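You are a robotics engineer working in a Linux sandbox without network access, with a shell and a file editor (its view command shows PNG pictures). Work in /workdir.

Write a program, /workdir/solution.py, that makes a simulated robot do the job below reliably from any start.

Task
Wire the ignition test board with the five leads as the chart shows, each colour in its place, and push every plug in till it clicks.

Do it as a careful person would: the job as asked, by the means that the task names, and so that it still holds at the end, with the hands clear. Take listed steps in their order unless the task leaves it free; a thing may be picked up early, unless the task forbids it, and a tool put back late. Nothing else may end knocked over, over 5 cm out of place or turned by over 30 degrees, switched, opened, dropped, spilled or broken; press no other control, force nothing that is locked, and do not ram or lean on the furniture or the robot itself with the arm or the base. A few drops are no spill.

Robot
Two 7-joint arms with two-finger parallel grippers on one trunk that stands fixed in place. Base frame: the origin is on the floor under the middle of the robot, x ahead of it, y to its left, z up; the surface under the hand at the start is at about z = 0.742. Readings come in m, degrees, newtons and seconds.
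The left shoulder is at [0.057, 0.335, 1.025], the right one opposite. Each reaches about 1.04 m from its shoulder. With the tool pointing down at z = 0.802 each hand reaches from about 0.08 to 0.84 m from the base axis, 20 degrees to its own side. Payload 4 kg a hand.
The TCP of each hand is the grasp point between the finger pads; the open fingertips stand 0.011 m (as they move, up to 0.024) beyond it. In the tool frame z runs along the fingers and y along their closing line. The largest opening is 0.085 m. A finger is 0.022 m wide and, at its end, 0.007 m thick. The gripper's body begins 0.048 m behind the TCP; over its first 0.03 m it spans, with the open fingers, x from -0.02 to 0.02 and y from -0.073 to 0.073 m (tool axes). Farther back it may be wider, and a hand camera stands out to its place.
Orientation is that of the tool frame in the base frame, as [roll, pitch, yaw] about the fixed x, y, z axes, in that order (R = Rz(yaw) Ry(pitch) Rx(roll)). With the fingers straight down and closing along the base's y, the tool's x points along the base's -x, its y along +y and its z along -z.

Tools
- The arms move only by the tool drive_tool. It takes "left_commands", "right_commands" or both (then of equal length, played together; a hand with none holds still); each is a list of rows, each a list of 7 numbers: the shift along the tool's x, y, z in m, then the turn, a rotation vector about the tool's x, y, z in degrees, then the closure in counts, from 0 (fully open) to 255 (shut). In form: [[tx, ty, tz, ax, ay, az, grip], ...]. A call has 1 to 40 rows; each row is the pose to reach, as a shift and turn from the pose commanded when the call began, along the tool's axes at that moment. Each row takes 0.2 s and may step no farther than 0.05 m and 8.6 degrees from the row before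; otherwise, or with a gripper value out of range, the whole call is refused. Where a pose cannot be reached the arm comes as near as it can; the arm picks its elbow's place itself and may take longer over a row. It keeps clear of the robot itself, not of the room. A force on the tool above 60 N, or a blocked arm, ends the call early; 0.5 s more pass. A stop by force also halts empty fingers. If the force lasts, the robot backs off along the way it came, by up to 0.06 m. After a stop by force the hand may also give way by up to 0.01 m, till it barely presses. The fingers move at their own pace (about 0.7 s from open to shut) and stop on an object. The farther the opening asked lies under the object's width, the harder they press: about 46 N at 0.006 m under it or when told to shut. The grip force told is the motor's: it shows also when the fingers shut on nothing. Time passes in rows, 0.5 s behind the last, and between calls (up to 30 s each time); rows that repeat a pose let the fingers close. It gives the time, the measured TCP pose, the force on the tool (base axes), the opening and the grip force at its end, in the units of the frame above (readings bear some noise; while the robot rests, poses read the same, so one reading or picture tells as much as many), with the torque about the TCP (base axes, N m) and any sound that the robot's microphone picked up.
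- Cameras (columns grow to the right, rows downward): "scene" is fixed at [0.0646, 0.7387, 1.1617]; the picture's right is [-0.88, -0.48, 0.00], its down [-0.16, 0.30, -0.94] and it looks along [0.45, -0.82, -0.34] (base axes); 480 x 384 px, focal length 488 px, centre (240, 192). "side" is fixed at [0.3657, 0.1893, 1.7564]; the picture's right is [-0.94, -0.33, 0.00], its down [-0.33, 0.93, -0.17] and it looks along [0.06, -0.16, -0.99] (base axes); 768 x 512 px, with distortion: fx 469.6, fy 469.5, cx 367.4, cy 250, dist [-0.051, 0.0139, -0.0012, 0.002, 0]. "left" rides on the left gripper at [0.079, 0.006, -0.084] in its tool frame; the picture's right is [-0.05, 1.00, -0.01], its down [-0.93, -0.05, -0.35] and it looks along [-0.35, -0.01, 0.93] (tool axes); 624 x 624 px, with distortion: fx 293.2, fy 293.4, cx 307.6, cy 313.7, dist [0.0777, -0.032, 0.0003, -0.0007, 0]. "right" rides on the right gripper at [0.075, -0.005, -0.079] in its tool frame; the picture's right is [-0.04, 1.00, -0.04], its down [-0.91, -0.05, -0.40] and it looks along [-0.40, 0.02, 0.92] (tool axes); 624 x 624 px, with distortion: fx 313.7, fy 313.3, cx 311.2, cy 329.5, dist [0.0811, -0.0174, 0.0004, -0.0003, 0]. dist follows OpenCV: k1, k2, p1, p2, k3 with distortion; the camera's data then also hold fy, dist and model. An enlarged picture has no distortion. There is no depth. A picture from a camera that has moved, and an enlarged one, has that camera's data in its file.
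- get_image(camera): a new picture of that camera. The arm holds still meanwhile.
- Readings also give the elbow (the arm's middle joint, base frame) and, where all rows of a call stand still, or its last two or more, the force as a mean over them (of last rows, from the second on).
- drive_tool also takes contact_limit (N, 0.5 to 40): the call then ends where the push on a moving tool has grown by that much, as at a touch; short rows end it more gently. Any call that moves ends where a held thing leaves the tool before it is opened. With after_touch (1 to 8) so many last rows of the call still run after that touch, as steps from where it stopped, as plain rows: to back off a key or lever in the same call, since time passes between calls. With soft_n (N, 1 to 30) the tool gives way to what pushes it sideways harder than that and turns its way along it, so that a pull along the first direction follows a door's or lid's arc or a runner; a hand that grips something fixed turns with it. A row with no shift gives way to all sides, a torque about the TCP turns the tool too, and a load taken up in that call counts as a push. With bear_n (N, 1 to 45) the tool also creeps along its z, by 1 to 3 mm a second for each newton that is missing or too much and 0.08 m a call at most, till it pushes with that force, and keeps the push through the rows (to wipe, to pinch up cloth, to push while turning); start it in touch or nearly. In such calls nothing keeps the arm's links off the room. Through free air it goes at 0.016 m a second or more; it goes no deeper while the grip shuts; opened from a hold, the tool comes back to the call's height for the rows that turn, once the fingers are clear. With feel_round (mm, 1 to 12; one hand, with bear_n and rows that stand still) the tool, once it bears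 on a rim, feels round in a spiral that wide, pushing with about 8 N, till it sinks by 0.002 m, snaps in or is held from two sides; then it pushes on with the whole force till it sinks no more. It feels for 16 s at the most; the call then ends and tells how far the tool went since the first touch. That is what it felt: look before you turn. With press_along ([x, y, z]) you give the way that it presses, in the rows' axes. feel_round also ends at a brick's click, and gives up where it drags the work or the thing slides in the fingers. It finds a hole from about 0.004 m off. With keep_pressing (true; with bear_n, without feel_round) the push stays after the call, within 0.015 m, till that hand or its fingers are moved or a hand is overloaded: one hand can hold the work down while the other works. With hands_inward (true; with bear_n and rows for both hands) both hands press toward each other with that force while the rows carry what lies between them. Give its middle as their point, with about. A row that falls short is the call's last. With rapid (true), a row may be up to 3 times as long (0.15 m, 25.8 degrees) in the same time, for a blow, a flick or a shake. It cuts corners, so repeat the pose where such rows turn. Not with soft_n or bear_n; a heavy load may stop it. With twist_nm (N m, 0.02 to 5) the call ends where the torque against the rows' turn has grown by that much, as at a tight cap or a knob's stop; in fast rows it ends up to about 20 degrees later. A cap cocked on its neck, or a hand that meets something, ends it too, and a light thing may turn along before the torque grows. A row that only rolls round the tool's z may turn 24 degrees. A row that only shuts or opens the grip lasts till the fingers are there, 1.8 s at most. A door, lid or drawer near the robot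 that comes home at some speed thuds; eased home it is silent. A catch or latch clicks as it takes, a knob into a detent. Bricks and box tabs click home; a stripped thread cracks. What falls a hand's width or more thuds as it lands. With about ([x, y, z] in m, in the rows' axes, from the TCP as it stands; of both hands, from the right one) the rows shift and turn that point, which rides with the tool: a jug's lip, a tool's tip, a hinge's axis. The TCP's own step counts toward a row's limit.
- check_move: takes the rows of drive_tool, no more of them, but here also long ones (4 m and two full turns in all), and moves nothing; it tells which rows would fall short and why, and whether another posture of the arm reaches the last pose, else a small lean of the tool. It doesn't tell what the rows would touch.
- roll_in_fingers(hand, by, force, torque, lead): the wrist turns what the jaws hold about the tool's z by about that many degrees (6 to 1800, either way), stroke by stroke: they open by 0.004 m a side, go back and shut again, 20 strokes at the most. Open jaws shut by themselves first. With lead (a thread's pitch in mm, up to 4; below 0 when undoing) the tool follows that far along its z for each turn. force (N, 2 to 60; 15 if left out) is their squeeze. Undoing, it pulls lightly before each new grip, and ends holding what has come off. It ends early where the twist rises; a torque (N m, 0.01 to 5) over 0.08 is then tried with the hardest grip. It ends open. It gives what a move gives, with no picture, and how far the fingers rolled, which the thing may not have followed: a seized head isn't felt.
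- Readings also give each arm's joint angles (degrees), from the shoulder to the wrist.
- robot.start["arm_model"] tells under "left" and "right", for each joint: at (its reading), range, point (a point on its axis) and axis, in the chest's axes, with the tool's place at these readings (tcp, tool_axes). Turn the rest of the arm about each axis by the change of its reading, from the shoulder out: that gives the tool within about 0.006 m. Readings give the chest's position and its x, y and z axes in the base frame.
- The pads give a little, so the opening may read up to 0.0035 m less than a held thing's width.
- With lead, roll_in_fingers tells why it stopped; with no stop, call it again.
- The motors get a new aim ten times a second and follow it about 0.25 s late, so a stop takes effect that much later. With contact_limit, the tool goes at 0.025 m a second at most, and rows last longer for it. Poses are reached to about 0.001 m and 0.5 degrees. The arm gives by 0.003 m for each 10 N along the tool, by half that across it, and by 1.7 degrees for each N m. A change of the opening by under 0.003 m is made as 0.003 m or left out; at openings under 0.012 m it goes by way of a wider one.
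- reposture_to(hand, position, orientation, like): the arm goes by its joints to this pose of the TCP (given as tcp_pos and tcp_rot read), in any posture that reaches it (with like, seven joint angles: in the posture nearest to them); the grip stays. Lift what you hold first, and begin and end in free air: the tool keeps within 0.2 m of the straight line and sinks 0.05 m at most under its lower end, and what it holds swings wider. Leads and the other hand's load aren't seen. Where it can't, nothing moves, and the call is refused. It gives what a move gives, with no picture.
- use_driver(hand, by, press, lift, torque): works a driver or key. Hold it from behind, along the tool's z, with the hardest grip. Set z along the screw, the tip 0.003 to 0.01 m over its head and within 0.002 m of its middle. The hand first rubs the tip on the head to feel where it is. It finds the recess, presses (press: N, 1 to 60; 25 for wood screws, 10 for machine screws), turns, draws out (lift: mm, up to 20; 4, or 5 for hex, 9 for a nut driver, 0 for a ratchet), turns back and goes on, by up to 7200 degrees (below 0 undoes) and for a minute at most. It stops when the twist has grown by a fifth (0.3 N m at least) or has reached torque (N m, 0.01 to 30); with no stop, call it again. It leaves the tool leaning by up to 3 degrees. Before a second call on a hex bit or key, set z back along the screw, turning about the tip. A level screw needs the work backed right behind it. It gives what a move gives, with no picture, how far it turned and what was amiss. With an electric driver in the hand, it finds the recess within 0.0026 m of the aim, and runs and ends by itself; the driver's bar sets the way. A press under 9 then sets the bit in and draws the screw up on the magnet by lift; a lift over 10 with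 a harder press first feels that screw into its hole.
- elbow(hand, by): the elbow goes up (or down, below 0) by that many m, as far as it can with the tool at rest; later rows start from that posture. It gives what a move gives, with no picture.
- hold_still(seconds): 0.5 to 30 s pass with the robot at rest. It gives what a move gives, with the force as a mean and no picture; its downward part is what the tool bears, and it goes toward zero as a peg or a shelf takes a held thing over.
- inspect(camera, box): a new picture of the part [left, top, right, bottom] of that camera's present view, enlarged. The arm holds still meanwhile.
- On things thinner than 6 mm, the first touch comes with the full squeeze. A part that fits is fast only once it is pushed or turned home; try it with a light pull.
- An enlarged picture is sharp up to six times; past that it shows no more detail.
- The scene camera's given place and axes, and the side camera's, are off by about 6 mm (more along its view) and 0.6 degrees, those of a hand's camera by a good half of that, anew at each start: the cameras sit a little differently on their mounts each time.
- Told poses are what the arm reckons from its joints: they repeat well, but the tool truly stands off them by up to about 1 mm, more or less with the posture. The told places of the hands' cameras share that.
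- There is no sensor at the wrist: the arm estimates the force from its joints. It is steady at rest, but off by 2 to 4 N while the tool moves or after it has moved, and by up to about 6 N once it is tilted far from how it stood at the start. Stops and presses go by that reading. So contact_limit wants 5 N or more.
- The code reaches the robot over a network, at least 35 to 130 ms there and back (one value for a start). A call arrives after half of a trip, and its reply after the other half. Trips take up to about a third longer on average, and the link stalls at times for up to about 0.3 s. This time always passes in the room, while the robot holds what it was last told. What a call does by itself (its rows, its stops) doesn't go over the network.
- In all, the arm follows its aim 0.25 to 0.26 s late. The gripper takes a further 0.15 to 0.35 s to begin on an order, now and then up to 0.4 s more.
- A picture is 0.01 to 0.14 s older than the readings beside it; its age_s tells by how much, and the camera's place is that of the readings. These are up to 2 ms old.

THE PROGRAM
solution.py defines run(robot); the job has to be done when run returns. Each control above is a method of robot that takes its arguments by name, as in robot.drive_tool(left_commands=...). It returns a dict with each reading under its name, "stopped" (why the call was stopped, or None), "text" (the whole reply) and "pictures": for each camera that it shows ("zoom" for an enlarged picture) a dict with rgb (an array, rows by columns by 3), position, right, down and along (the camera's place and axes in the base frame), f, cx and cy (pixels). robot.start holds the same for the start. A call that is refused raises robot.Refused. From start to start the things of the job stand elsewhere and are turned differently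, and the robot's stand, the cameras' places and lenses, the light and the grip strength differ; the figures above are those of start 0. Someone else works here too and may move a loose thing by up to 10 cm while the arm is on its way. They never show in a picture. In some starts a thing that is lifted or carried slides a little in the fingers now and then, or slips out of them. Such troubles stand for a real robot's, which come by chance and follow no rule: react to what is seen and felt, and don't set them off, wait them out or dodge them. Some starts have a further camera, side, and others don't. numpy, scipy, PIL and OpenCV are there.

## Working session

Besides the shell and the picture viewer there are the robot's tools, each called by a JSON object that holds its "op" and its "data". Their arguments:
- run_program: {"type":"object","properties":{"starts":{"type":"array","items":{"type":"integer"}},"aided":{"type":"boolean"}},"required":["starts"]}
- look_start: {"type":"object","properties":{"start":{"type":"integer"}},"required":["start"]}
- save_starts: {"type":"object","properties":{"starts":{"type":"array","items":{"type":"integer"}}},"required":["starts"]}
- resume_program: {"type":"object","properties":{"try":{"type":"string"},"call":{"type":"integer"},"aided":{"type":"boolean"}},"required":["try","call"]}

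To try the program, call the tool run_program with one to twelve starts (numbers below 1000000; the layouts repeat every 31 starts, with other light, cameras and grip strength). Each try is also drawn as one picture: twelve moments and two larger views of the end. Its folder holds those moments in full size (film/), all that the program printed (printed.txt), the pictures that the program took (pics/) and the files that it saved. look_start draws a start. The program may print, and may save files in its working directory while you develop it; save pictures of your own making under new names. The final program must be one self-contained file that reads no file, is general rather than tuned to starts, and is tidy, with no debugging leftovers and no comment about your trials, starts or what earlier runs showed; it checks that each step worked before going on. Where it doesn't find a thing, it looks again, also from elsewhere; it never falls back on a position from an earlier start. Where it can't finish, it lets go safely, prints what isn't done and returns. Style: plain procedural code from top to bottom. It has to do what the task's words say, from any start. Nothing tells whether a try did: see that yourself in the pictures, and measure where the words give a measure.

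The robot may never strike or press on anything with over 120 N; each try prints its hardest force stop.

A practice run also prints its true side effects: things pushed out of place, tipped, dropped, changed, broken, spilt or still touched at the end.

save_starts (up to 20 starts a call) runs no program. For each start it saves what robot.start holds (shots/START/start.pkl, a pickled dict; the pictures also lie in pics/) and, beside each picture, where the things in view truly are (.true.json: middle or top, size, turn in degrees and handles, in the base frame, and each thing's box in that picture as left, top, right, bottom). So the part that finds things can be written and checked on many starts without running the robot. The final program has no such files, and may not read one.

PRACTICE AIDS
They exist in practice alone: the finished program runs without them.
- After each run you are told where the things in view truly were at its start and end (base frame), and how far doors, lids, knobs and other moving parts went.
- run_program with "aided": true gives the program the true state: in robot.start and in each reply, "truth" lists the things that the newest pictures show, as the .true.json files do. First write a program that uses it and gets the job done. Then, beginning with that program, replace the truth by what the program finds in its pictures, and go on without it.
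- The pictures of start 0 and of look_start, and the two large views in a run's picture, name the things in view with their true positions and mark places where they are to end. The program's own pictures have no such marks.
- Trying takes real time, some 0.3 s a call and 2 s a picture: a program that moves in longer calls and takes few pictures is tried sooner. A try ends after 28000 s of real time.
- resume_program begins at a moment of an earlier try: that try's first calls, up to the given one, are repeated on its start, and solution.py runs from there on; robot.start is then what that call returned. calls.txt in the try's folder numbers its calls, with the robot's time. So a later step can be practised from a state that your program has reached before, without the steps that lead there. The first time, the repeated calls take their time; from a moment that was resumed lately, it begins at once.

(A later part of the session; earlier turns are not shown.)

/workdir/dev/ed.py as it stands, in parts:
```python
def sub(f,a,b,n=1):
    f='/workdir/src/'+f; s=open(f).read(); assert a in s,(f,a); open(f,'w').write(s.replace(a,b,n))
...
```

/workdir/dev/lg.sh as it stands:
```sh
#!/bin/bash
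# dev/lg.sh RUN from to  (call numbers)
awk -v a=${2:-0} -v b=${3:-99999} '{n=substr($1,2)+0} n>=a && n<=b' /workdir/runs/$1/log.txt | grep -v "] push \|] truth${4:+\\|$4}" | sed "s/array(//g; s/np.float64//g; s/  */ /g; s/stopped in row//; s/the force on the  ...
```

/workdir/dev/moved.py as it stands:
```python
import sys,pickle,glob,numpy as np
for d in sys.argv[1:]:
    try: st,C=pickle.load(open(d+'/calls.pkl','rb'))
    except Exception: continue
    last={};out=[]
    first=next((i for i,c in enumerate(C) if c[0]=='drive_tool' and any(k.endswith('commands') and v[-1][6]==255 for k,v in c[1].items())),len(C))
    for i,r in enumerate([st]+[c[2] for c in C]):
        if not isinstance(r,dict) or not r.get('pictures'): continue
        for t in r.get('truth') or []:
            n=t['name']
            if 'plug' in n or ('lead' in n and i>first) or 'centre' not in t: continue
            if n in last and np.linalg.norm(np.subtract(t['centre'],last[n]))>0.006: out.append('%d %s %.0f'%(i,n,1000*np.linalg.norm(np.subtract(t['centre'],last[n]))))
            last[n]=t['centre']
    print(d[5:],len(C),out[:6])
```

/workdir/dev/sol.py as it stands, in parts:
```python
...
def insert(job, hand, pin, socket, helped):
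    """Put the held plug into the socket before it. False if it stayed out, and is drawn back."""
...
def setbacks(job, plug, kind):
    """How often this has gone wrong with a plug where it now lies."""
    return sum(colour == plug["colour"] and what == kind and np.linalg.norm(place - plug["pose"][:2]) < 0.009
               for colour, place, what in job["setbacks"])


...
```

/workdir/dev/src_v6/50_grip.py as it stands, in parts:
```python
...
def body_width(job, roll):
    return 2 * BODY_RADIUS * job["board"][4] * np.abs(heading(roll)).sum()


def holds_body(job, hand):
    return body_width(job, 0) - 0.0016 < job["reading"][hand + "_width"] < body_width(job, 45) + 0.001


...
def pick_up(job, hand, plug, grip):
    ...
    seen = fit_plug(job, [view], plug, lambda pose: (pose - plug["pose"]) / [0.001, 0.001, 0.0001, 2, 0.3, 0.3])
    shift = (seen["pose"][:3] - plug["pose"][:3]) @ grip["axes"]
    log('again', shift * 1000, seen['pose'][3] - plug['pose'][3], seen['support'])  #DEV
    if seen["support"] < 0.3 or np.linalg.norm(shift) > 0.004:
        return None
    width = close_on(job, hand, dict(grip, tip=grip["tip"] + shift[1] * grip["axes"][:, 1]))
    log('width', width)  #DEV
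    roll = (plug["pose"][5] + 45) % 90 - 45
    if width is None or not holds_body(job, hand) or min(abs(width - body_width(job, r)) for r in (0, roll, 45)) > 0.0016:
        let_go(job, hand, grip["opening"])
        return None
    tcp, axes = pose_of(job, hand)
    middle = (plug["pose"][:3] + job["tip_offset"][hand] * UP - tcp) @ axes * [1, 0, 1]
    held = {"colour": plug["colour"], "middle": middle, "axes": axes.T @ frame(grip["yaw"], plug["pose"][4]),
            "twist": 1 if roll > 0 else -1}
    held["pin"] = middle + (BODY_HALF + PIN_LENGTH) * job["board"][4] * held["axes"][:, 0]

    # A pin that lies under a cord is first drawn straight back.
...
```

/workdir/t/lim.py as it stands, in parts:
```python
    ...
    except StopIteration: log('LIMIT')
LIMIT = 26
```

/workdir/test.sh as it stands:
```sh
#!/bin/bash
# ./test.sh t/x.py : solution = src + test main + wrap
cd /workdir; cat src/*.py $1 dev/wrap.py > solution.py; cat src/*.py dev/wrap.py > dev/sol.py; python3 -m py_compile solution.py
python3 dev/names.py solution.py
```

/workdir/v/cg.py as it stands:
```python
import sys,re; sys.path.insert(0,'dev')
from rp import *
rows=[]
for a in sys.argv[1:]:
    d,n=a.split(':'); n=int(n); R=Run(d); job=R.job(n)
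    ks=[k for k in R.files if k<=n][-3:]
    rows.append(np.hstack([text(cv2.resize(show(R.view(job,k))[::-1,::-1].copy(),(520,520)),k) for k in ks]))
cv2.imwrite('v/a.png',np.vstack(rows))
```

```bash
cd /workdir && python3 v/cg.py 037_start36:688 037_start45:892 037_start45:1040; dev/lg.sh 037_start45 883 1125 | grep -v "stands\|scene\|seat \|setback"
```

```text
[883] TAKE red [-0.178 -0.09 0.011] -82.0 8 right
[892] close [([ 0.590, -0.032, 0.758, -83.6, 8.2, 19.8]), 1.3, 0.84)]
[892] grip 8 {cost: 12.4, blocked: 16.1, shift: -0.002, opening: 0.022, depth: 0.001, tilt: 17.2, yaw: -83.6}
[892] grip None {cost: 6.9, blocked: 8.1, shift: 0.0, opening: 0.018, depth: 0.002, tilt: 14.2, yaw: -83.6}
[892] cord grip {cost: (40.7), blocked: (52.0), tip: [0.584, 0.011, 0.749 ]), opening: 0.013, ahead: (0.044), turn: 0, hand: left}
[901] down [-0.526 -0.244 -3. ] [-2.6 3.1 19.5]
[901] cord width None
[913] TAKE red [-0.174 -0.1 0.006] -82.0 8 right
[922] close [([ 0.592 , -0.042, 0.761, -82.7, 1.7, 51.9 ]), 1.3, 0.72)]
[922] grip 8 {cost: 0.832, blocked: 1.2, shift: 0.0, opening: 0.027, depth: 0.003, tilt: 10.7, yaw: -82.7}
[925] again [ 0.699 -0.326 -0.145] -0.805 0.513
[928] down [ 0.224 0.450 -0.058] [ 0.1 0.6 -1.6]
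[929] width 0.013
[941] TAKE red [-0.014 -0.246 0.006] -14.5 8 right
[950] close []
[976] board [ 0.779 0.033 0.749 -7.6 1.0] err 0.528 5
[999] TAKE red [-0.172 -0.102 0.006] -82.6 8 right
[1008] close [([ 0.594, -0.044, 0.759, -81.2, -8.6, -35.4]), 1.2, 0.81)]
[1008] grip 8 {cost: 0.644, blocked: 1.0, shift: 0.0, opening: 0.027, depth: 0.003, tilt: 0.391, yaw: -81.2}
[1011] again [0.530 0.239 0.055] -0.304 0.719
[1015] down [ 0.298 0.138 -0.059] [ 1.2 -0.2 0.2]
[1016] width 0.013
[1028] TAKE red [-0.17 -0.102 0.006] -82.6 8 right
[1037] close [([ 0.595, -0.043, 0.76 , -79.7, -7.0, 45.2]), 1.3, 0.85)]
[1037] grip 8 {cost: 1.5, blocked: 1.4, shift: 0.0, opening: 0.027, depth: 0.003, tilt: 1.9, yaw: -79.7}
[1037] grip None {cost: 1.5, blocked: 1.4, shift: 0.0, opening: 0.027, depth: 0.003, tilt: 1.9, yaw: -79.7}
[1037] cord grip {cost: (99.5), blocked: (135.6), tip: [ 0.586, -0.018, 0.755]), opening: 0.013, ahead: (0.032), turn: 0, hand: right}
[1046] down [-0.44 0.533 -0.713] [ 1.8 -1.5 6.1]
[1047] cord width 0.000
[1047] lay [-0.182 -0.164 0. ] -7.6
[1049] stop  5 (right hand): limit
[1050] stop  9 (right hand): limit
[1062] TAKE red [-0.162 -0.096 0.011] -67.6 8 right
[1071] close [([ 0.604, -0.039, 0.757, -69.3, -4.3, -14.8]), 1.2, 0.83)]
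[1071] grip 8 {cost: 13.6, blocked: 18.7, shift: 0.0, opening: 0.018, depth: 0.002, tilt: 4.6, yaw: -69.3}
[1071] grip None {cost: 12.1, blocked: 16.0, shift: 0.0, opening: 0.018, depth: 0.003, tilt: 1.6, yaw: -69.3}
[1071] cord grip {cost: (22.3), blocked: (25.5), tip: [0.588 , 0.005, 0.749 ]), opening: 0.013, ahead: (0.048), turn: 0, hand: left}
[1078] stop  8 (left hand): limit
[1078] down [-0.754 0.263 -7. ] [-0.4 -0.3 3.3]
[1078] cord width None
[1090] TAKE red [-0.16 -0.098 0.006] -67.6 8 right
[1099] close [([ 0.607, -0.040, 0.755, -65.6, 0.438, -14.6]), 1.3, 0.85)]
[1099] grip 8 {cost: 52.5, blocked: 74.3, shift: 0.0, opening: 0.018, depth: 0.003, tilt: 9.4, yaw: -65.6}
[1099] grip None {cost: 37.6, blocked: 50.4, shift: -0.002, opening: 0.022, depth: 0.000, tilt: 6.4, yaw: -65.6}
[1099] cord grip {cost: (4.8), blocked: (0.014), tip: [ 0.561, -0.025, 0.749 ]), opening: 0.017, ahead: (0.091), turn: 0, hand: right}
[1106] down [ 0.093 -0.62 -0.4 ] [ 1.9 -1.3 1.8]
[1107] cord width 0.000
[1107] lay [-0.178 -0.17 0. ] 52.3
[1122] TAKE red [-0.162 -0.186 0.011] 14.8 8 right
```

View /workdir/v/a.png

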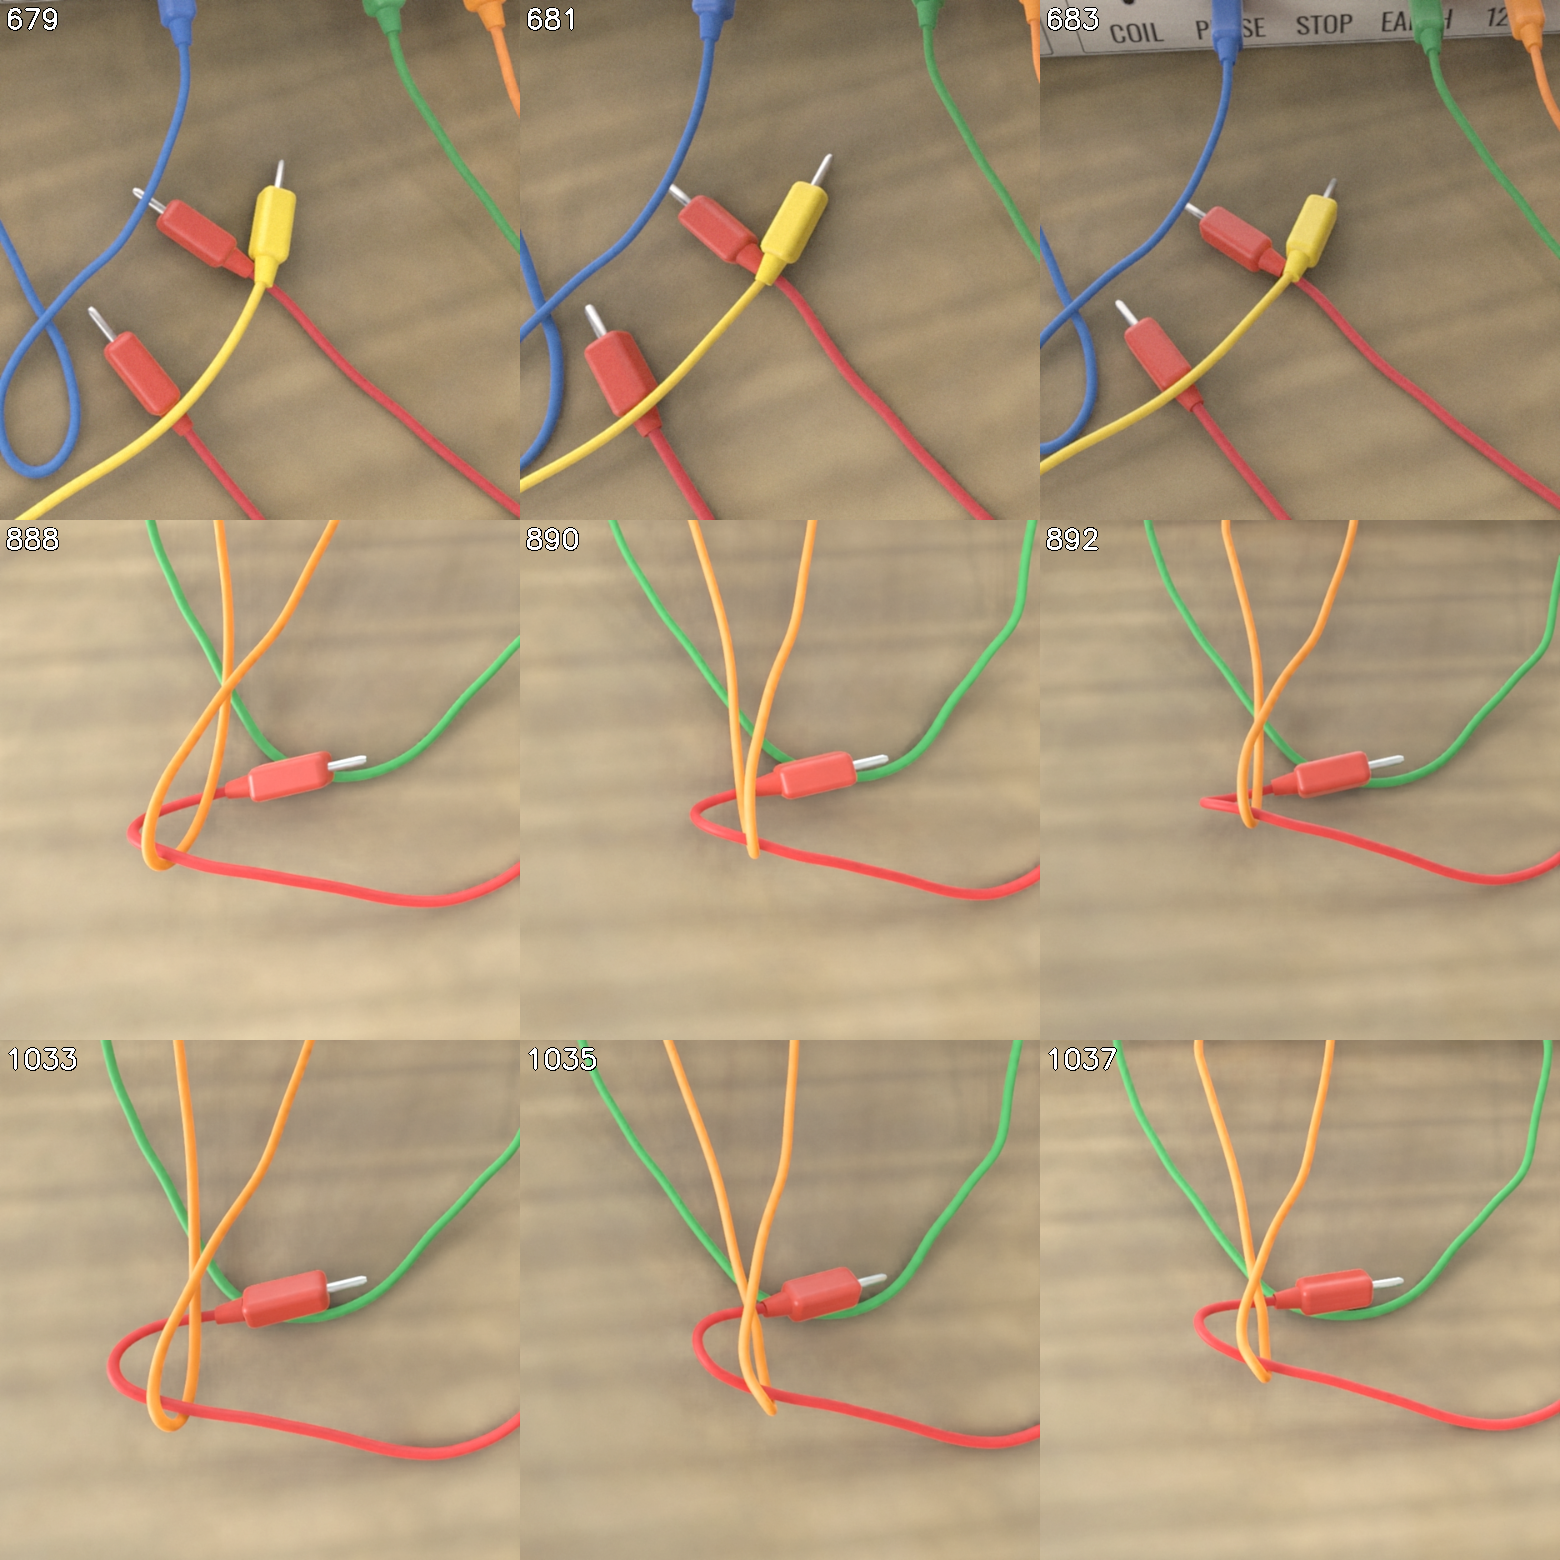

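```bash
cd /workdir && for a in "32 423 486" "32 609 644" "33 754 790" "36 155 194" "38 301 337" "41 518 555" "43 532 568"; do set -- $a; echo == $1; dev/lg.sh 037_start$1 $2 $3 | grep -v "stands\|scene\|seat \|setback\|again\|down" | cut -c1-130; done
```

```text
== 32
[423] TAKE red [-0.164 -0.258 0.006] -15.7 10 right
[432] close [([ 0.698, -0.217, 0.751, -11.2, 0.093, 0.009]), 1.3, 0.81)]
[432] grip 10 None
[432] grip None {cost: 0.335, blocked: 0.0, shift: 0.0, opening: 0.024, depth: 0.002, tilt: 9.0, yaw: -11.2}
[439] width 0.012
[440] lay [-0.13 -0.224 0. ] 29.2
[455] TAKE red [-0.118 -0.234 0.006] 14.2 10 right
[464] close [([ 0.728, -0.175, 0.752 , 16.0 , 0.443, 0.064]), 1.3, 0.89)]
[464] grip 10 None
[464] grip None {cost: 0.161, blocked: 0.0, shift: 0.0, opening: 0.024, depth: 0.002, tilt: 9.4, yaw: 16.0}
[471] width 0.012
[472] lay [-0.126 -0.186 0. ] 29.2
== 32
[609] TAKE green [-0.132 0.122 0.006] 89.4 9 right
[618] close [([ 0.541, 0.127, 0.753, 85.9, 0.269, -1.8 ]), 1.3, 0.78)]
[618] grip 9 {cost: 4.9, blocked: 0.658, shift: -0.002, opening: 0.021, depth: 0.001, tilt: 24.2, yaw: 85.9}
[625] width 0.012
[630] held [-8.4 0.333 27.3] lean 24.4 was [-7.8 0. 26.7] 23.9 support 0.862
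[630] lay [-0.134 -0.192 0. ] 29.4
== 33
[754] TAKE red [-0.106 -0.09 0.010] 22.4 8 right
[763] close [([ 0.444, -0.225, 0.748 , 19.5, -3.7, -2.1]), 1.2, 0.9)]
[763] grip 8 {cost: 3.9, blocked: 0.241, shift: 0.0, opening: 0.023, depth: -0.000, tilt: 12.2, yaw: 19.5}
[772] width 0.011
[777] held [-10.8 -0.307 27.4] lean 14.9 was [-9.5 -0. 27.3] 15.8 support 0.875
[777] lay [-0.148 -0.178 0. ] -7.5
== 36
[155] TAKE blue [-0.216 0.18 0.006] 39.9 1 left
[164] close [([ 0.377, 0.225, 0.756, 38.3, 0.593, 62.9 ]), 1.3, 0.89)]
[164] grip 1 {cost: -0.113, blocked: 0.0, shift: 0.0, opening: 0.027, depth: 0.005, tilt: 9.5, yaw: 38.3}
[173] width 0.017
[177] lay [-0.142 0.184 0. ] 9.9
== 38
[301] TAKE red [-0.104 -0.044 0.010] -32.7 8 right
[310] close [([ 0.501, -0.034, 0.737, -36.3 , -0.070, -0.549]), 1.2, 0.86)]
[310] grip 8 {cost: 0.700, blocked: 0.288, shift: 0.0, opening: 0.023, depth: 0.001, tilt: 8.9, yaw: -36.3}
[319] width 0.011
[321] stop  7 (right hand): limit
[323] stop  3 (right hand): limit
[323] lay [-0.082 -0.098 0. ] 4.7
== 41
[518] TAKE green [-0.146 0.246 0.006] -34.8 5 left
[527] close [([ 0.443, 0.151, 0.739, -38.3, 0.494, 3.4]), 1.3, 0.91)]
[527] grip 5 {cost: -0.069, blocked: 0.0, shift: 0.0, opening: 0.025, depth: 0.003, tilt: 9.4, yaw: -38.3}
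[537] width 0.012
[539] stop  6 (left hand): limit
[541] stop  2 (left hand): limit
[541] lay [-0.118 -0. 0. ] 17.6
[543] stop  1 (left hand): limit
== 43
[532] TAKE red [-0.076 -0.02 0.005] -22.8 8 right
[541] close [([ 0.498, -0.044, 0.745 , -25.1, -0.225, -0.343]), 1.3, 0.87)]
[541] grip 8 {cost: 3.3, blocked: 0.05, shift: 0.0, opening: 0.023, depth: 0.000, tilt: 23.7, yaw: -25.1}
[549] width 0.011
[551] layout -0.100 -0.216 -0.319
[554] held [-6.0 -0.212 26.6] lean 22.5 was [-5.7 0. 25.9] 23.8 support 0.708
[554] lay [-0.118 -0.144 0. ] -7.8
```

```bash
cd /workdir && python3 - <<'E'
import sys; sys.path.insert(0,'dev')
from ed import *
sub('50_grip.py','''    if width is None or not holds_body(job, hand) or min(abs(width - body_width(job, r)) for r in (0, roll, 45)) > 0.0016:
''','''    allowed = 0.003 if setbacks(job, plug, "missed") else 0.0016
    if width is None or not holds_body(job, hand) or all(abs(width - body_width(job, r)) > allowed for r in (0, roll, 45)):
''')
E
sed -i 's/LIMIT = 26/LIMIT = 34/' t/lim.py; ./test.sh t/lim.py
```

```text
(no output)
```

{"op": "run_program", "data": {"starts": [32,41,38,62,63,65,67,70,74,75], "aided": true}}

```text
start 32: the program ran to its end; ended at 1571 s after 859 calls; force stops 1, the hardest at 154 N; side effects: none; picture: runs/038_start32/film.png
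truly, at the start (base frame, m): red lead middle [0.484, 0.102, 0.749]; red plug middle [0.596, 0.079, 0.753], turned -125.0 degrees; red plug middle [0.57, 0.006, 0.753], turned -125.0 degrees; orange lead middle [0.434, -0.141, 0.75]; orange plug middle [0.542, -0.142, 0.753], turned -108.0 degrees; orange plug middle [0.553, -0.183, 0.753], turned -101.0 degrees; green lead middle [0.415, 0.334, 0.749]; green plug middle [0.54, 0.286, 0.753], turned -107.0 degrees; green plug middle [0.47, 0.247, 0.753], turned -118.0 degrees; blue lead middle [0.455, -0.081, 0.75]; blue plug middle [0.573, -0.036, 0.753], turned -79.0 degrees; blue plug middle [0.565, -0.081, 0.753], turned -75.0 degrees; yellow lead middle [0.393, 0.181, 0.749]; yellow plug middle [0.455, 0.222, 0.753], turned -114.0 degrees; yellow plug middle [0.53, 0.198, 0.753], turned -96.0 degrees; ignition test board middle [0.69, 0.088, 0.832], turned -82.0 degrees
truly, at the end (base frame, m): red lead middle [0.597, -0.118, 0.771]; red plug middle [0.681, -0.15, 0.779], turned -93.0 degrees; red plug middle [0.686, -0.049, 0.779], turned -93.0 degrees; orange lead middle [0.579, 0.044, 0.765]; orange plug middle [0.689, -0.006, 0.779], turned 87.0 degrees; orange plug middle [0.693, 0.053, 0.779], turned 87.0 degrees; green lead middle [0.591, -0.004, 0.77]; green plug middle [0.684, -0.107, 0.779], turned 121.0 degrees; green plug middle [0.695, 0.095, 0.779], turned -93.0 degrees; blue lead middle [0.591, 0.242, 0.76]; blue plug middle [0.706, 0.298, 0.779], turned -93.0 degrees; blue plug middle [0.7, 0.181, 0.779], turned -93.0 degrees; yellow lead middle [0.611, 0.302, 0.76]; yellow plug middle [0.702, 0.224, 0.779], turned -93.0 degrees; yellow plug middle [0.71, 0.373, 0.779], turned -93.0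 degrees; head washer middle [0.408, 0.504, 0.765], turned -53.0 degrees
10 of 10 plugs are home.

start 41: the program ran to its end; ended at 1494 s after 873 calls; force stops 0; side effects: none; picture: runs/038_start41/film.png
truly, at the start (base frame, m): red lead middle [0.365, -0.095, 0.738]; red plug middle [0.471, -0.032, 0.739], turned -76.0 degrees; red plug middle [0.475, -0.086, 0.739], turned -68.0 degrees; orange lead middle [0.474, -0.344, 0.735]; orange plug middle [0.541, -0.258, 0.739], turned -51.0 degrees; orange plug middle [0.613, -0.344, 0.739], turned -88.0 degrees; green lead middle [0.361, 0.265, 0.735]; green plug middle [0.486, 0.323, 0.739], turned -69.0 degrees; green plug middle [0.442, 0.154, 0.739], turned -132.0 degrees; blue lead middle [0.42, -0.178, 0.737]; blue plug middle [0.522, -0.162, 0.739], turned -39.0 degrees; blue plug middle [0.522, -0.218, 0.739], turned -96.0 degrees; yellow lead middle [0.393, 0.075, 0.735]; yellow plug middle [0.518, 0.144, 0.739], turned -69.0 degrees; yellow plug middle [0.488, 0.043, 0.739], turned -70.0 degrees; plug cap middle [0.507, 0.457, 0.765], turned -118.0 degrees
truly, at the end (base frame, m): red lead middle [0.701, -0.243, 0.749]; red plug middle [0.829, -0.26, 0.765], turned 119.0 degrees; red plug middle [0.781, -0.17, 0.765], turned 118.0 degrees; orange lead middle [0.647, -0.16, 0.745]; orange plug middle [0.732, -0.081, 0.765], turned -61.0 degrees; orange plug middle [0.76, -0.133, 0.765], turned -61.0 degrees; green lead middle [0.667, -0.18, 0.749]; green plug middle [0.712, -0.044, 0.765], turned -61.0 degrees; green plug middle [0.809, -0.222, 0.764], turned -62.0 degrees; blue lead middle [0.539, 0.045, 0.748]; blue plug middle [0.615, 0.135, 0.765], turned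 -61.0 degrees; blue plug middle [0.671, 0.031, 0.765], turned -62.0 degrees; yellow lead middle [0.515, 0.098, 0.751]; yellow plug middle [0.579, 0.2, 0.765], turned -61.0 degrees; yellow plug middle [0.651, 0.069, 0.765], turned -62.0 degrees; plug cap middle [0.507, 0.457, 0.765], turned -118.0 degrees
10 of 10 plugs are home.

start 38: the program ran to its end; ended at 1460 s after 826 calls; force stops 0; side effects: none; picture: runs/038_start38/film.png
truly, at the start (base frame, m): red lead middle [0.403, 0.039, 0.734]; red plug middle [0.514, 0.069, 0.737], turned -108.0 degrees; red plug middle [0.504, -0.037, 0.737], turned -131.0 degrees; orange lead middle [0.427, -0.271, 0.734]; orange plug middle [0.506, -0.181, 0.737], turned -65.0 degrees; orange plug middle [0.553, -0.265, 0.737], turned -73.0 degrees; green lead middle [0.384, 0.237, 0.734]; green plug middle [0.496, 0.208, 0.737], turned -126.0 degrees; green plug middle [0.456, 0.138, 0.737], turned -147.0 degrees; blue lead middle [0.373, -0.153, 0.734]; blue plug middle [0.458, -0.086, 0.737], turned -85.0 degrees; blue plug middle [0.486, -0.119, 0.737], turned -77.0 degrees; yellow lead middle [0.318, 0.079, 0.734]; yellow plug middle [0.439, 0.117, 0.737], turned -112.0 degrees; yellow plug middle [0.406, -0.026, 0.737], turned -120.0 degrees; dowel sleeve middle [0.418, 0.423, 0.749], turned -48.0 degrees
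truly, at the end (base frame, m): red lead middle [0.502, -0.169, 0.743]; red plug middle [0.609, -0.21, 0.761], turned -85.0 degrees; red plug middle [0.599, -0.117, 0.761], turned -84.0 degrees; orange lead middle [0.482, -0.07, 0.743]; orange plug middle [0.59, -0.025, 0.761], turned -84.0 degrees; orange plug middle [0.595, -0.078, 0.761], turned -84.0 degrees; green lead middle [0.492, -0.087, 0.747]; green plug middle [0.586, 0.014, 0.761], turned -84.0 degrees; green plug middle [0.605, -0.171, 0.761], turned -84.0 degrees; blue lead middle [0.474, 0.13, 0.761]; blue plug middle [0.567, 0.199, 0.761], turned -84.0 degrees; blue plug middle [0.578, 0.092, 0.761], turned 96.0 degrees; yellow lead middle [0.461, 0.199, 0.752]; yellow plug middle [0.561, 0.267, 0.761], turned -84.0 degrees; yellow plug middle [0.574, 0.131, 0.761], turned -84.0 degrees; dowel sleeve middle [0.418, 0.423, 0.749], turned -48.0 degrees
10 of 10 plugs are home.

start 62: the program ran to its end; ended at 1207 s after 697 calls; force stops 0; side effects: none; picture: runs/038_start62/film.png
truly, at the start (base frame, m): red lead middle [0.447, 0.057, 0.745]; red plug middle [0.577, 0.095, 0.748], turned -71.0 degrees; red plug middle [0.535, 0.004, 0.748], turned -78.0 degrees; orange lead middle [0.367, -0.212, 0.745]; orange plug middle [0.504, -0.196, 0.748], turned -86.0 degrees; orange plug middle [0.45, -0.266, 0.748], turned -101.0 degrees; green lead middle [0.489, 0.264, 0.746]; green plug middle [0.596, 0.312, 0.748], turned -78.0 degrees; green plug middle [0.607, 0.261, 0.748], turned -78.0 degrees; blue lead middle [0.408, -0.111, 0.745]; blue plug middle [0.514, -0.046, 0.748], turned -62.0 degrees; blue plug middle [0.511, -0.086, 0.748], turned -66.0 degrees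; yellow lead middle [0.459, 0.25, 0.749]; yellow plug middle [0.546, 0.188, 0.749], turned -162.0 degrees; yellow plug middle [0.511, 0.144, 0.748], turned -124.0 degrees; long head nut middle [0.57, 0.455, 0.766], turned -106.0 degrees
truly, at the end (base frame, m): red lead middle [0.444, -0.174, 0.763]; red plug middle [0.536, -0.236, 0.772], turned -116.0 degrees; red plug middle [0.558, -0.143, 0.772], turned -103.0 degrees; orange lead middle [0.47, -0.054, 0.753]; orange plug middle [0.567, -0.103, 0.773], turned -103.0 degrees; orange plug middle [0.579, -0.049, 0.772], turned -103.0 degrees; green lead middle [0.466, -0.081, 0.758]; green plug middle [0.545, -0.197, 0.772], turned 77.0 degrees; green plug middle [0.588, -0.01, 0.773], turned 77.0 degrees; blue lead middle [0.51, 0.147, 0.757]; blue plug middle [0.631, 0.177, 0.772], turned -103.0 degrees; blue plug middle [0.606, 0.069, 0.772], turned -103.0 degrees; yellow lead middle [0.526, 0.204, 0.756]; yellow plug middle [0.647, 0.246, 0.772], turned -103.0 degrees; yellow plug middle [0.615, 0.108, 0.772], turned -103.0 degrees; dowel sleeve middle [0.461, 0.486, 0.76], turned -106.0 degrees
10 of 10 plugs are home.

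start 63: the program ran to its end; ended at 1469 s after 867 calls; force stops 1, the hardest at 200 N; side effects: none; picture: runs/038_start63/film.png
truly, at the start (base frame, m): red lead middle [0.484, 0.102, 0.749]; red plug middle [0.595, 0.079, 0.753], turned -126.0 degrees; red plug middle [0.57, 0.006, 0.753], turned -124.0 degrees; orange lead middle [0.434, -0.14, 0.75]; orange plug middle [0.543, -0.139, 0.753], turned -106.0 degrees; orange plug middle [0.553, -0.183, 0.753], turned -101.0 degrees; green lead middle [0.412, 0.333, 0.749]; green plug middle [0.542, 0.286, 0.753], turned -108.0 degrees; green plug middle [0.464, 0.256, 0.753], turned -108.0 degrees; blue lead middle [0.455, -0.08, 0.75]; blue plug middle [0.573, -0.036, 0.753], turned -79.0 degrees; blue plug middle [0.566, -0.083, 0.753], turned -78.0 degrees; yellow lead middle [0.388, 0.184, 0.749]; yellow plug middle [0.438, 0.205, 0.753], turned -135.0 degrees; yellow plug middle [0.53, 0.196, 0.753], turned -96.0 degrees; dowel sleeve middle [0.366, 0.472, 0.764], turned -53.0 degrees
truly, at the end (base frame, m): red lead middle [0.676, -0.193, 0.76]; red plug middle [0.788, -0.207, 0.779], turned -71.0 degrees; red plug middle [0.754, -0.112, 0.779], turned -70.0 degrees; orange lead middle [0.624, -0.038, 0.769]; orange plug middle [0.721, -0.015, 0.779], turned -80.0 degrees; orange plug middle [0.739, -0.072, 0.779], turned -70.0 degrees; green lead middle [0.654, -0.097, 0.763]; green plug middle [0.774, -0.167, 0.779], turned -71.0 degrees; green plug middle [0.706, 0.025, 0.779], turned -70.0 degrees; blue lead middle [0.552, 0.126, 0.77]; blue plug middle [0.678, 0.105, 0.779], turned -70.0 degrees; blue plug middle [0.638, 0.216, 0.779], turned 110.0 degrees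; yellow lead middle [0.544, 0.174, 0.772]; yellow plug middle [0.663, 0.146, 0.779], turned 127.0 degrees; yellow plug middle [0.613, 0.287, 0.779], turned -70.0 degrees; long head nut middle [0.454, 0.539, 0.77], turned -53.0 degrees
10 of 10 plugs are home.

start 65: the program ran to its end; ended at 1355 s after 722 calls; force stops 0; side effects: none; picture: runs/038_start65/film.png
truly, at the start (base frame, m): red lead middle [0.364, -0.181, 0.751]; red plug middle [0.456, -0.115, 0.754], turned -47.0 degrees; red plug middle [0.473, -0.184, 0.754], turned -103.0 degrees; orange lead middle [0.377, -0.367, 0.75]; orange plug middle [0.453, -0.363, 0.754], turned -125.0 degrees; orange plug middle [0.509, -0.408, 0.754], turned -108.0 degrees; green lead middle [0.429, 0.042, 0.752]; green plug middle [0.532, 0.101, 0.754], turned -59.0 degrees; green plug middle [0.542, 0.049, 0.754], turned -76.0 degrees; blue lead middle [0.374, -0.307, 0.752]; blue plug middle [0.459, -0.223, 0.754], turned -69.0 degrees; blue plug middle [0.498, -0.343, 0.754], turned -104.0 degrees; yellow lead middle [0.432, -0.011, 0.75]; yellow plug middle [0.546, -0.008, 0.754], turned -86.0 degrees; yellow plug middle [0.532, -0.078, 0.754], turned -117.0 degrees; ignition test board middle [0.667, -0.17, 0.826], turned -94.0 degrees
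truly, at the end (base frame, m): red lead middle [0.481, -0.362, 0.759]; red plug middle [0.578, -0.412, 0.777], turned -95.0 degrees; red plug middle [0.584, -0.32, 0.777], turned -94.0 degrees; orange lead middle [0.479, -0.259, 0.761]; orange plug middle [0.592, -0.228, 0.777], turned -94.0 degrees; orange plug middle [0.588, -0.281, 0.777], turned -94.0 degrees; green lead middle [0.499, -0.272, 0.762]; green plug middle [0.581, -0.374, 0.777], turned -95.0 degrees; green plug middle [0.595, -0.189, 0.777], turned -94.0 degrees; blue lead middle [0.502, -0.05, 0.77]; blue plug middle [0.601, -0.111, 0.777], turned -95.0 degrees; blue plug middle [0.609, -0.005, 0.777], turned 63.0 degrees; yellow lead middle [0.501, 0.007, 0.76]; yellow plug middle [0.614, 0.063, 0.777], turned -94.0 degrees; yellow plug middle [0.604, -0.073, 0.777], turned -95.0 degrees; head washer middle [0.45, 0.388, 0.767], turned -141.0 degrees
10 of 10 plugs are home.

start 67: the program ran to its end; ended at 1123 s after 625 calls; force stops 0; side effects: none; picture: runs/038_start67/film.png
truly, at the start (base frame, m): red lead middle [0.447, 0.157, 0.75]; red plug middle [0.521, 0.224, 0.754], turned -83.0 degrees; red plug middle [0.571, 0.193, 0.754], turned -48.0 degrees; orange lead middle [0.471, -0.129, 0.75]; orange plug middle [0.542, -0.017, 0.754], turned -52.0 degrees; orange plug middle [0.573, -0.096, 0.754], turned -27.0 degrees; green lead middle [0.323, 0.39, 0.75]; green plug middle [0.459, 0.417, 0.754], turned -110.0 degrees; green plug middle [0.387, 0.343, 0.754], turned -38.0 degrees; blue lead middle [0.474, 0.043, 0.75]; blue plug middle [0.596, 0.067, 0.754], turned -77.0 degrees; blue plug middle [0.57, 0.03, 0.754], turned -51.0 degrees;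 yellow lead middle [0.376, 0.289, 0.75]; yellow plug middle [0.47, 0.368, 0.754], turned -55.0 degrees; yellow plug middle [0.494, 0.272, 0.754], turned -106.0 degrees; dowel sleeve middle [0.429, 0.609, 0.765], turned -40.0 degrees
truly, at the end (base frame, m): red lead middle [0.528, -0.116, 0.762]; red plug middle [0.632, -0.056, 0.779], turned -80.0 degrees; red plug middle [0.649, -0.154, 0.779], turned -80.0 degrees; orange lead middle [0.516, -0.014, 0.76]; orange plug middle [0.624, -0.014, 0.779], turned -80.0 degrees; orange plug middle [0.614, 0.043, 0.779], turned -80.0 degrees; green lead middle [0.524, -0.021, 0.763]; green plug middle [0.642, -0.113, 0.779], turned 100.0 degrees; green plug middle [0.607, 0.084, 0.779], turned -80.0 degrees; blue lead middle [0.477, 0.213, 0.774]; blue plug middle [0.592, 0.167, 0.779], turned -80.0 degrees; blue plug middle [0.572, 0.281, 0.779], turned -29.0 degrees; yellow lead middle [0.464, 0.262, 0.761]; yellow plug middle [0.559, 0.353, 0.779], turned -80.0 degrees; yellow plug middle [0.585, 0.209, 0.779], turned -80.0 degrees; dowel sleeve middle [0.429, 0.609, 0.765], turned -40.0 degrees
10 of 10 plugs are home.

start 70: the program ran to its end; ended at 1329 s after 726 calls; force stops 0; side effects: none; picture: runs/038_start70/film.png
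truly, at the start (base frame, m): red lead middle [0.337, -0.037, 0.752]; red plug middle [0.456, -0.072, 0.755], turned -132.0 degrees; red plug middle [0.403, -0.065, 0.755], turned -45.0 degrees; orange lead middle [0.353, -0.276, 0.752]; orange plug middle [0.456, -0.319, 0.755], turned -126.0 degrees; orange plug middle [0.452, -0.336, 0.755], turned -110.0 degrees; green lead middle [0.422, 0.215, 0.752]; green plug middle [0.528, 0.215, 0.755], turned -136.0 degrees; green plug middle [0.519, 0.13, 0.755], turned -126.0 degrees; blue lead middle [0.338, -0.139, 0.752]; blue plug middle [0.428, -0.118, 0.755], turned -97.0 degrees; blue plug middle [0.467, -0.153, 0.755], turned -103.0 degrees; yellow lead middle [0.385, 0.102, 0.752]; yellow plug middle [0.474, 0.061, 0.755], turned -156.0 degrees; yellow plug middle [0.465, 0.001, 0.755], turned -127.0 degrees; ignition test board middle [0.617, -0.048, 0.826], turned -97.0 degrees
truly, at the end (base frame, m): red lead middle [0.416, -0.219, 0.759]; red plug middle [0.529, -0.193, 0.778], turned -97.0 degrees; red plug middle [0.517, -0.284, 0.778], turned -97.0 degrees; orange lead middle [0.429, -0.122, 0.766]; orange plug middle [0.54, -0.102, 0.778], turned 83.0 degrees; orange plug middle [0.534, -0.155, 0.778], turned 83.0 degrees; green lead middle [0.444, -0.145, 0.765]; green plug middle [0.522, -0.246, 0.778], turned -97.0 degrees; green plug middle [0.545, -0.063, 0.778], turned -97.0 degrees; blue lead middle [0.452, 0.078, 0.76]; blue plug middle [0.568, 0.119, 0.778], turned -97.0 degrees; blue plug middle [0.555, 0.014, 0.778], turned -97.0 degrees; yellow lead middle [0.472, 0.129, 0.762]; yellow plug middle [0.56, 0.052, 0.778], turned -98.0 degrees; yellow plug middle [0.577, 0.187, 0.778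], turned -97.0 degrees; long head nut middle [0.489, 0.406, 0.772], turned -133.0 degrees
10 of 10 plugs are home.

start 74: the program ran to its end; ended at 1216 s after 687 calls; force stops 0; side effects: none; picture: runs/038_start74/film.png
truly, at the start (base frame, m): red lead middle [0.42, 0.045, 0.742]; red plug middle [0.548, 0.052, 0.745], turned -79.0 degrees; red plug middle [0.495, -0.039, 0.745], turned -114.0 degrees; orange lead middle [0.398, -0.131, 0.743]; orange plug middle [0.5, -0.186, 0.745], turned -130.0 degrees; orange plug middle [0.465, -0.224, 0.745], turned -129.0 degrees; green lead middle [0.449, 0.302, 0.742]; green plug middle [0.581, 0.293, 0.745], turned -99.0 degrees; green plug middle [0.52, 0.236, 0.745], turned -88.0 degrees; blue lead middle [0.387, -0.106, 0.743]; blue plug middle [0.491, -0.062, 0.745], turned -83.0 degrees; blue plug middle [0.505, -0.114, 0.746], turned -84.0 degrees; yellow lead middle [0.447, 0.166, 0.742]; yellow plug middle [0.531, 0.145, 0.745], turned -146.0 degrees; yellow plug middle [0.556, 0.109, 0.745], turned -89.0 degrees; long head nut middle [0.558, 0.458, 0.763], turned -116.0 degrees
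truly, at the end (base frame, m): red lead middle [0.445, -0.186, 0.75]; red plug middle [0.537, -0.247, 0.768], turned -98.0 degrees; red plug middle [0.549, -0.159, 0.768], turned -98.0 degrees; orange lead middle [0.453, -0.094, 0.75]; orange plug middle [0.554, -0.122, 0.768], turned -98.0 degrees; orange plug middle [0.562, -0.071, 0.768], turned -98.0 degrees; green lead middle [0.457, -0.113, 0.763]; green plug middle [0.542, -0.21, 0.767], turned 159.0 degrees; green plug middle [0.567, -0.034, 0.768], turned -98.0 degrees; blue lead middle [0.474, 0.105, 0.754]; blue plug middle [0.591, 0.142, 0.768], turned -98.0 degrees; blue plug middle [0.577, 0.04, 0.767], turned -98.0 degrees; yellow lead middle [0.485, 0.162, 0.752]; yellow plug middle [0.601, 0.207, 0.767], turned -98.0 degrees; yellow plug middle [0.582, 0.078, 0.768], turned -98.0 degrees; head washer middle [0.506, 0.483, 0.758], turned -116.0 degrees
10 of 10 plugs are home.

start 75: the program ran to its end; ended at 1335 s after 727 calls; force stops 0; side effects: none; picture: runs/038_start75/film.png
truly, at the start (base frame, m): red lead middle [0.485, -0.014, 0.745]; red plug middle [0.591, 0.033, 0.748], turned -79.0 degrees; red plug middle [0.601, -0.018, 0.748], turned -79.0 degrees; orange lead middle [0.395, -0.235, 0.745]; orange plug middle [0.513, -0.236, 0.748], turned -101.0 degrees; orange plug middle [0.501, -0.248, 0.748], turned -90.0 degrees; green lead middle [0.602, 0.299, 0.745]; green plug middle [0.702, 0.277, 0.748], turned -132.0 degrees; green plug middle [0.683, 0.193, 0.748], turned -136.0 degrees; blue lead middle [0.442, -0.117, 0.745]; blue plug middle [0.573, -0.079, 0.748], turned -81.0 degrees; blue plug middle [0.527, -0.179, 0.748], turned -87.0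 degrees; yellow lead middle [0.502, 0.096, 0.745]; yellow plug middle [0.584, 0.193, 0.748], turned -47.0 degrees; yellow plug middle [0.612, 0.111, 0.748], turned -48.0 degrees; dowel sleeve middle [0.661, 0.456, 0.76], turned -89.0 degrees
truly, at the end (base frame, m): red lead middle [0.505, -0.171, 0.756]; red plug middle [0.622, -0.156, 0.77], turned -104.0 degrees; red plug middle [0.602, -0.242, 0.77], turned -104.0 degrees; orange lead middle [0.532, -0.086, 0.755]; orange plug middle [0.631, -0.12, 0.77], turned -104.0 degrees; orange plug middle [0.643, -0.07, 0.77], turned -103.0 degrees; green lead middle [0.53, -0.095, 0.753]; green plug middle [0.652, -0.033, 0.77], turned -103.0 degrees; green plug middle [0.61, -0.206, 0.77], turned -104.0 degrees; blue lead middle [0.584, 0.109, 0.756]; blue plug middle [0.67, 0.04, 0.77], turned -104.0 degrees; blue plug middle [0.694, 0.14, 0.77], turned -103.0 degrees; yellow lead middle [0.59, 0.17, 0.755]; yellow plug middle [0.709, 0.203, 0.77], turned -104.0 degrees; yellow plug middle [0.679, 0.076, 0.77], turned -104.0 degrees; dowel sleeve middle [0.661, 0.456, 0.76], turned -89.0 degrees
10 of 10 plugs are home.
```

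```bash
cd /workdir && python3 dev/story.py runs/038* 2>&1 | grep -v "^[0-9]* [a-z](.*) [0-9]*[lr] \(out([^)]*) \)\?\*$" | cut -c1-160; grep -h "passed its" runs/038*/log.txt; python3 dev/moved.py runs/038* | cut -c1-250
```

```text
== runs/038_start32
353 r(-128,-246,6 y-82) 10r blocked cord 2.9 lay(-168,-36 y83)
443 o(-64,-204,12 y-60) 7r out(-100,-20 c-0.30) STOP@480 the force on the tool pas HEARD@480 thud WEAK@481 BOARD SEATS
666 g(-174,174,6 y-18) 5l blocked
683 g(-184,188,6 y132) 5l blocked
700 g(-164,190,6 y-11) 5l blocked cord 2.3 out(-100,8 c-0.31)
791 g(-148,-140,6 y-56) 9r * SEATS
== runs/038_start38
291 b(-136,-100,22 y5) 3l blocked cord 2.0 out(-100,76 c-0.32)
440 g(-140,154,6 y-48) 5l blocked
457 g(-92,200,6 y-33) 5l lay(-118,0 y5)
607 g(-150,188,6 y-54) 5l blocked
624 g(-144,180,6 y-54) 5l blocked
641 g(-140,170,11 y-54) 5l blocked
660 g(-100,216,11 y-39) 5l blocked cord 2.0 out(-126,-0 c-0.29)
756 g(-112,-136,6 y-39) 9r * SEATS
== runs/038_start41
240 b(-118,242,12 y-30) 1l blocked cord 2.0 lay(-130,304 y8)
386 r(-130,-266,6 y-37) 10r helped True True False lay(-140,-196 y8) BOARD SEATS
483 r(-290,-78,6 y-25) 10r width 0.0164 slid2.1 STOP@535 the arm was blocked (hand WEAK@536 *
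556 g(-146,230,6 y-32) 5r lay(-118,0 y28)
766 g(-168,-204,6 y-32) 9r lay(-136,-162 y28)
799 g(-136,-166,6 y-9) 9r STOP@835 the arm was blocked (hand WEAK@836 * SEATS
== runs/038_start62
401 g(-40,250,11 y40) 5l blocked
474 o(-100,-12,6 y55) 6r felt6.3 *
535 g(-82,272,6 y62) 5l blocked
552 g(-40,252,11 y40) 5l out(-142,-148 c-0.26) slid1.3 *
630 g(-140,-112,6 y-65) 9r * SEATS
== runs/038_start63
121 y(-134,124,6 y-53) 2l TOUCH@152 False [ 1.4391 -1.114  -2.9668] helped False True True *
234 b(-126,192,6 y30) 1l blocked cord 2.6 lay(-222,186 y82)
556 o(-68,-168,12 y-75) 7r blocked
573 o(-78,-98,18 y97) 7r unseen
590 o(-92,-172,18 y-90) 7r blocked
607 o(-84,-180,6 y-90) 7r blocked
624 o(-72,-166,18 y-75) 7r blocked cord 2.6 out(-86,-94 c-0.25)
662 o(-122,-258,6 y37) 7r out(-126,-16 c-0.28) * STOP@711 the force on the tool pas BOARD SEATS
787 o(-194,70,6 y146) 6r * BOARD SEATS
== runs/038_start65
118 r(-140,-256,6 y-79) 10r STOP@155 the arm was blocked (hand WEAK@156 felt5.4 *
238 g(-158,-112,11 y-79) 9r STOP@275 the arm was blocked (hand WEAK@276 *
479 b(-106,182,6 y33) 1l felt6.5 *
540 o(-82,-224,6 y-19) 7r blocked cord 1.5 out(-144,-36 c-0.25)
578 o(-132,-46,6 y18) 7r blocked
656 o(-126,-22,6 y3) 6r * SEATS
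== runs/038_start67
558 y(-162,114,6 y-50) 2l * SEATS
== runs/038_start70
60 r(-104,-18,6 y-44) 8r out(-86,-214 c-0.29) felt7.3 *
175 g(-60,190,6 y-37) 5l out(-92,-172 c-0.25) felt6.5 *
352 y(-130,236,6 y83) 0l felt6.9 *
528 o(-70,-262,11 y-30) 7r blocked
545 o(-68,-284,6 y-23) 7r blocked
562 o(-66,-266,6 y-38) 7r blocked cord 2.3 out(-138,-46 c-0.26)
593 o(-90,-76,6 y22) 7r out(-124,-12 c-0.28) felt6.4 *
655 o(-128,-6,6 y91) 6r felt6.4 * SEATS
== runs/038_start74
581 g(-116,-200,6 y-75) 9r blocked cord 2.3 lay(-216,-132 y-83)
619 g(-232,-132,6 y-105) 9r * SEATS
== runs/038_start75
62 y(-134,202,10 y39) 0l out(-100,112 c-0.32) STOP@94 the arm was blocked (hand *
116 y(-112,118,10 y-43) 2l * felt12.3
394 o(-112,-246,6 y-6) 7r blocked
411 o(-102,-228,10 y-13) 7r blocked
428 r(-66,2,6 y9) 8r blocked
501 r(-90,-294,6 y-51) 10r felt7.7 *
558 o(-112,-246,6 y-6) 7r blocked cord 2.3 out(-100,-82 c-0.31)
588 o(-72,-90,6 y9) 7r out(-132,16 c-0.26) slid1.3 *
658 o(-118,-2,10 y76) 6r * SEATS
[480] stop stopped in row 6 (left hand): the force on the tool passed its limit at 154 N (the readings are from after the
[711] stop stopped in row 1 (left hand): the force on the tool passed its limit at 200 N (the readings are from after the
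038_start32 859 ['500 ignition test board 88']
038_start38 826 []
038_start41 873 ['416 ignition test board 109']
038_start62 697 []
038_start63 867 ['728 ignition test board 81']
038_start65 722 []
038_start67 625 []
038_start70 726 []
038_start74 687 []
038_start75 727 []
```

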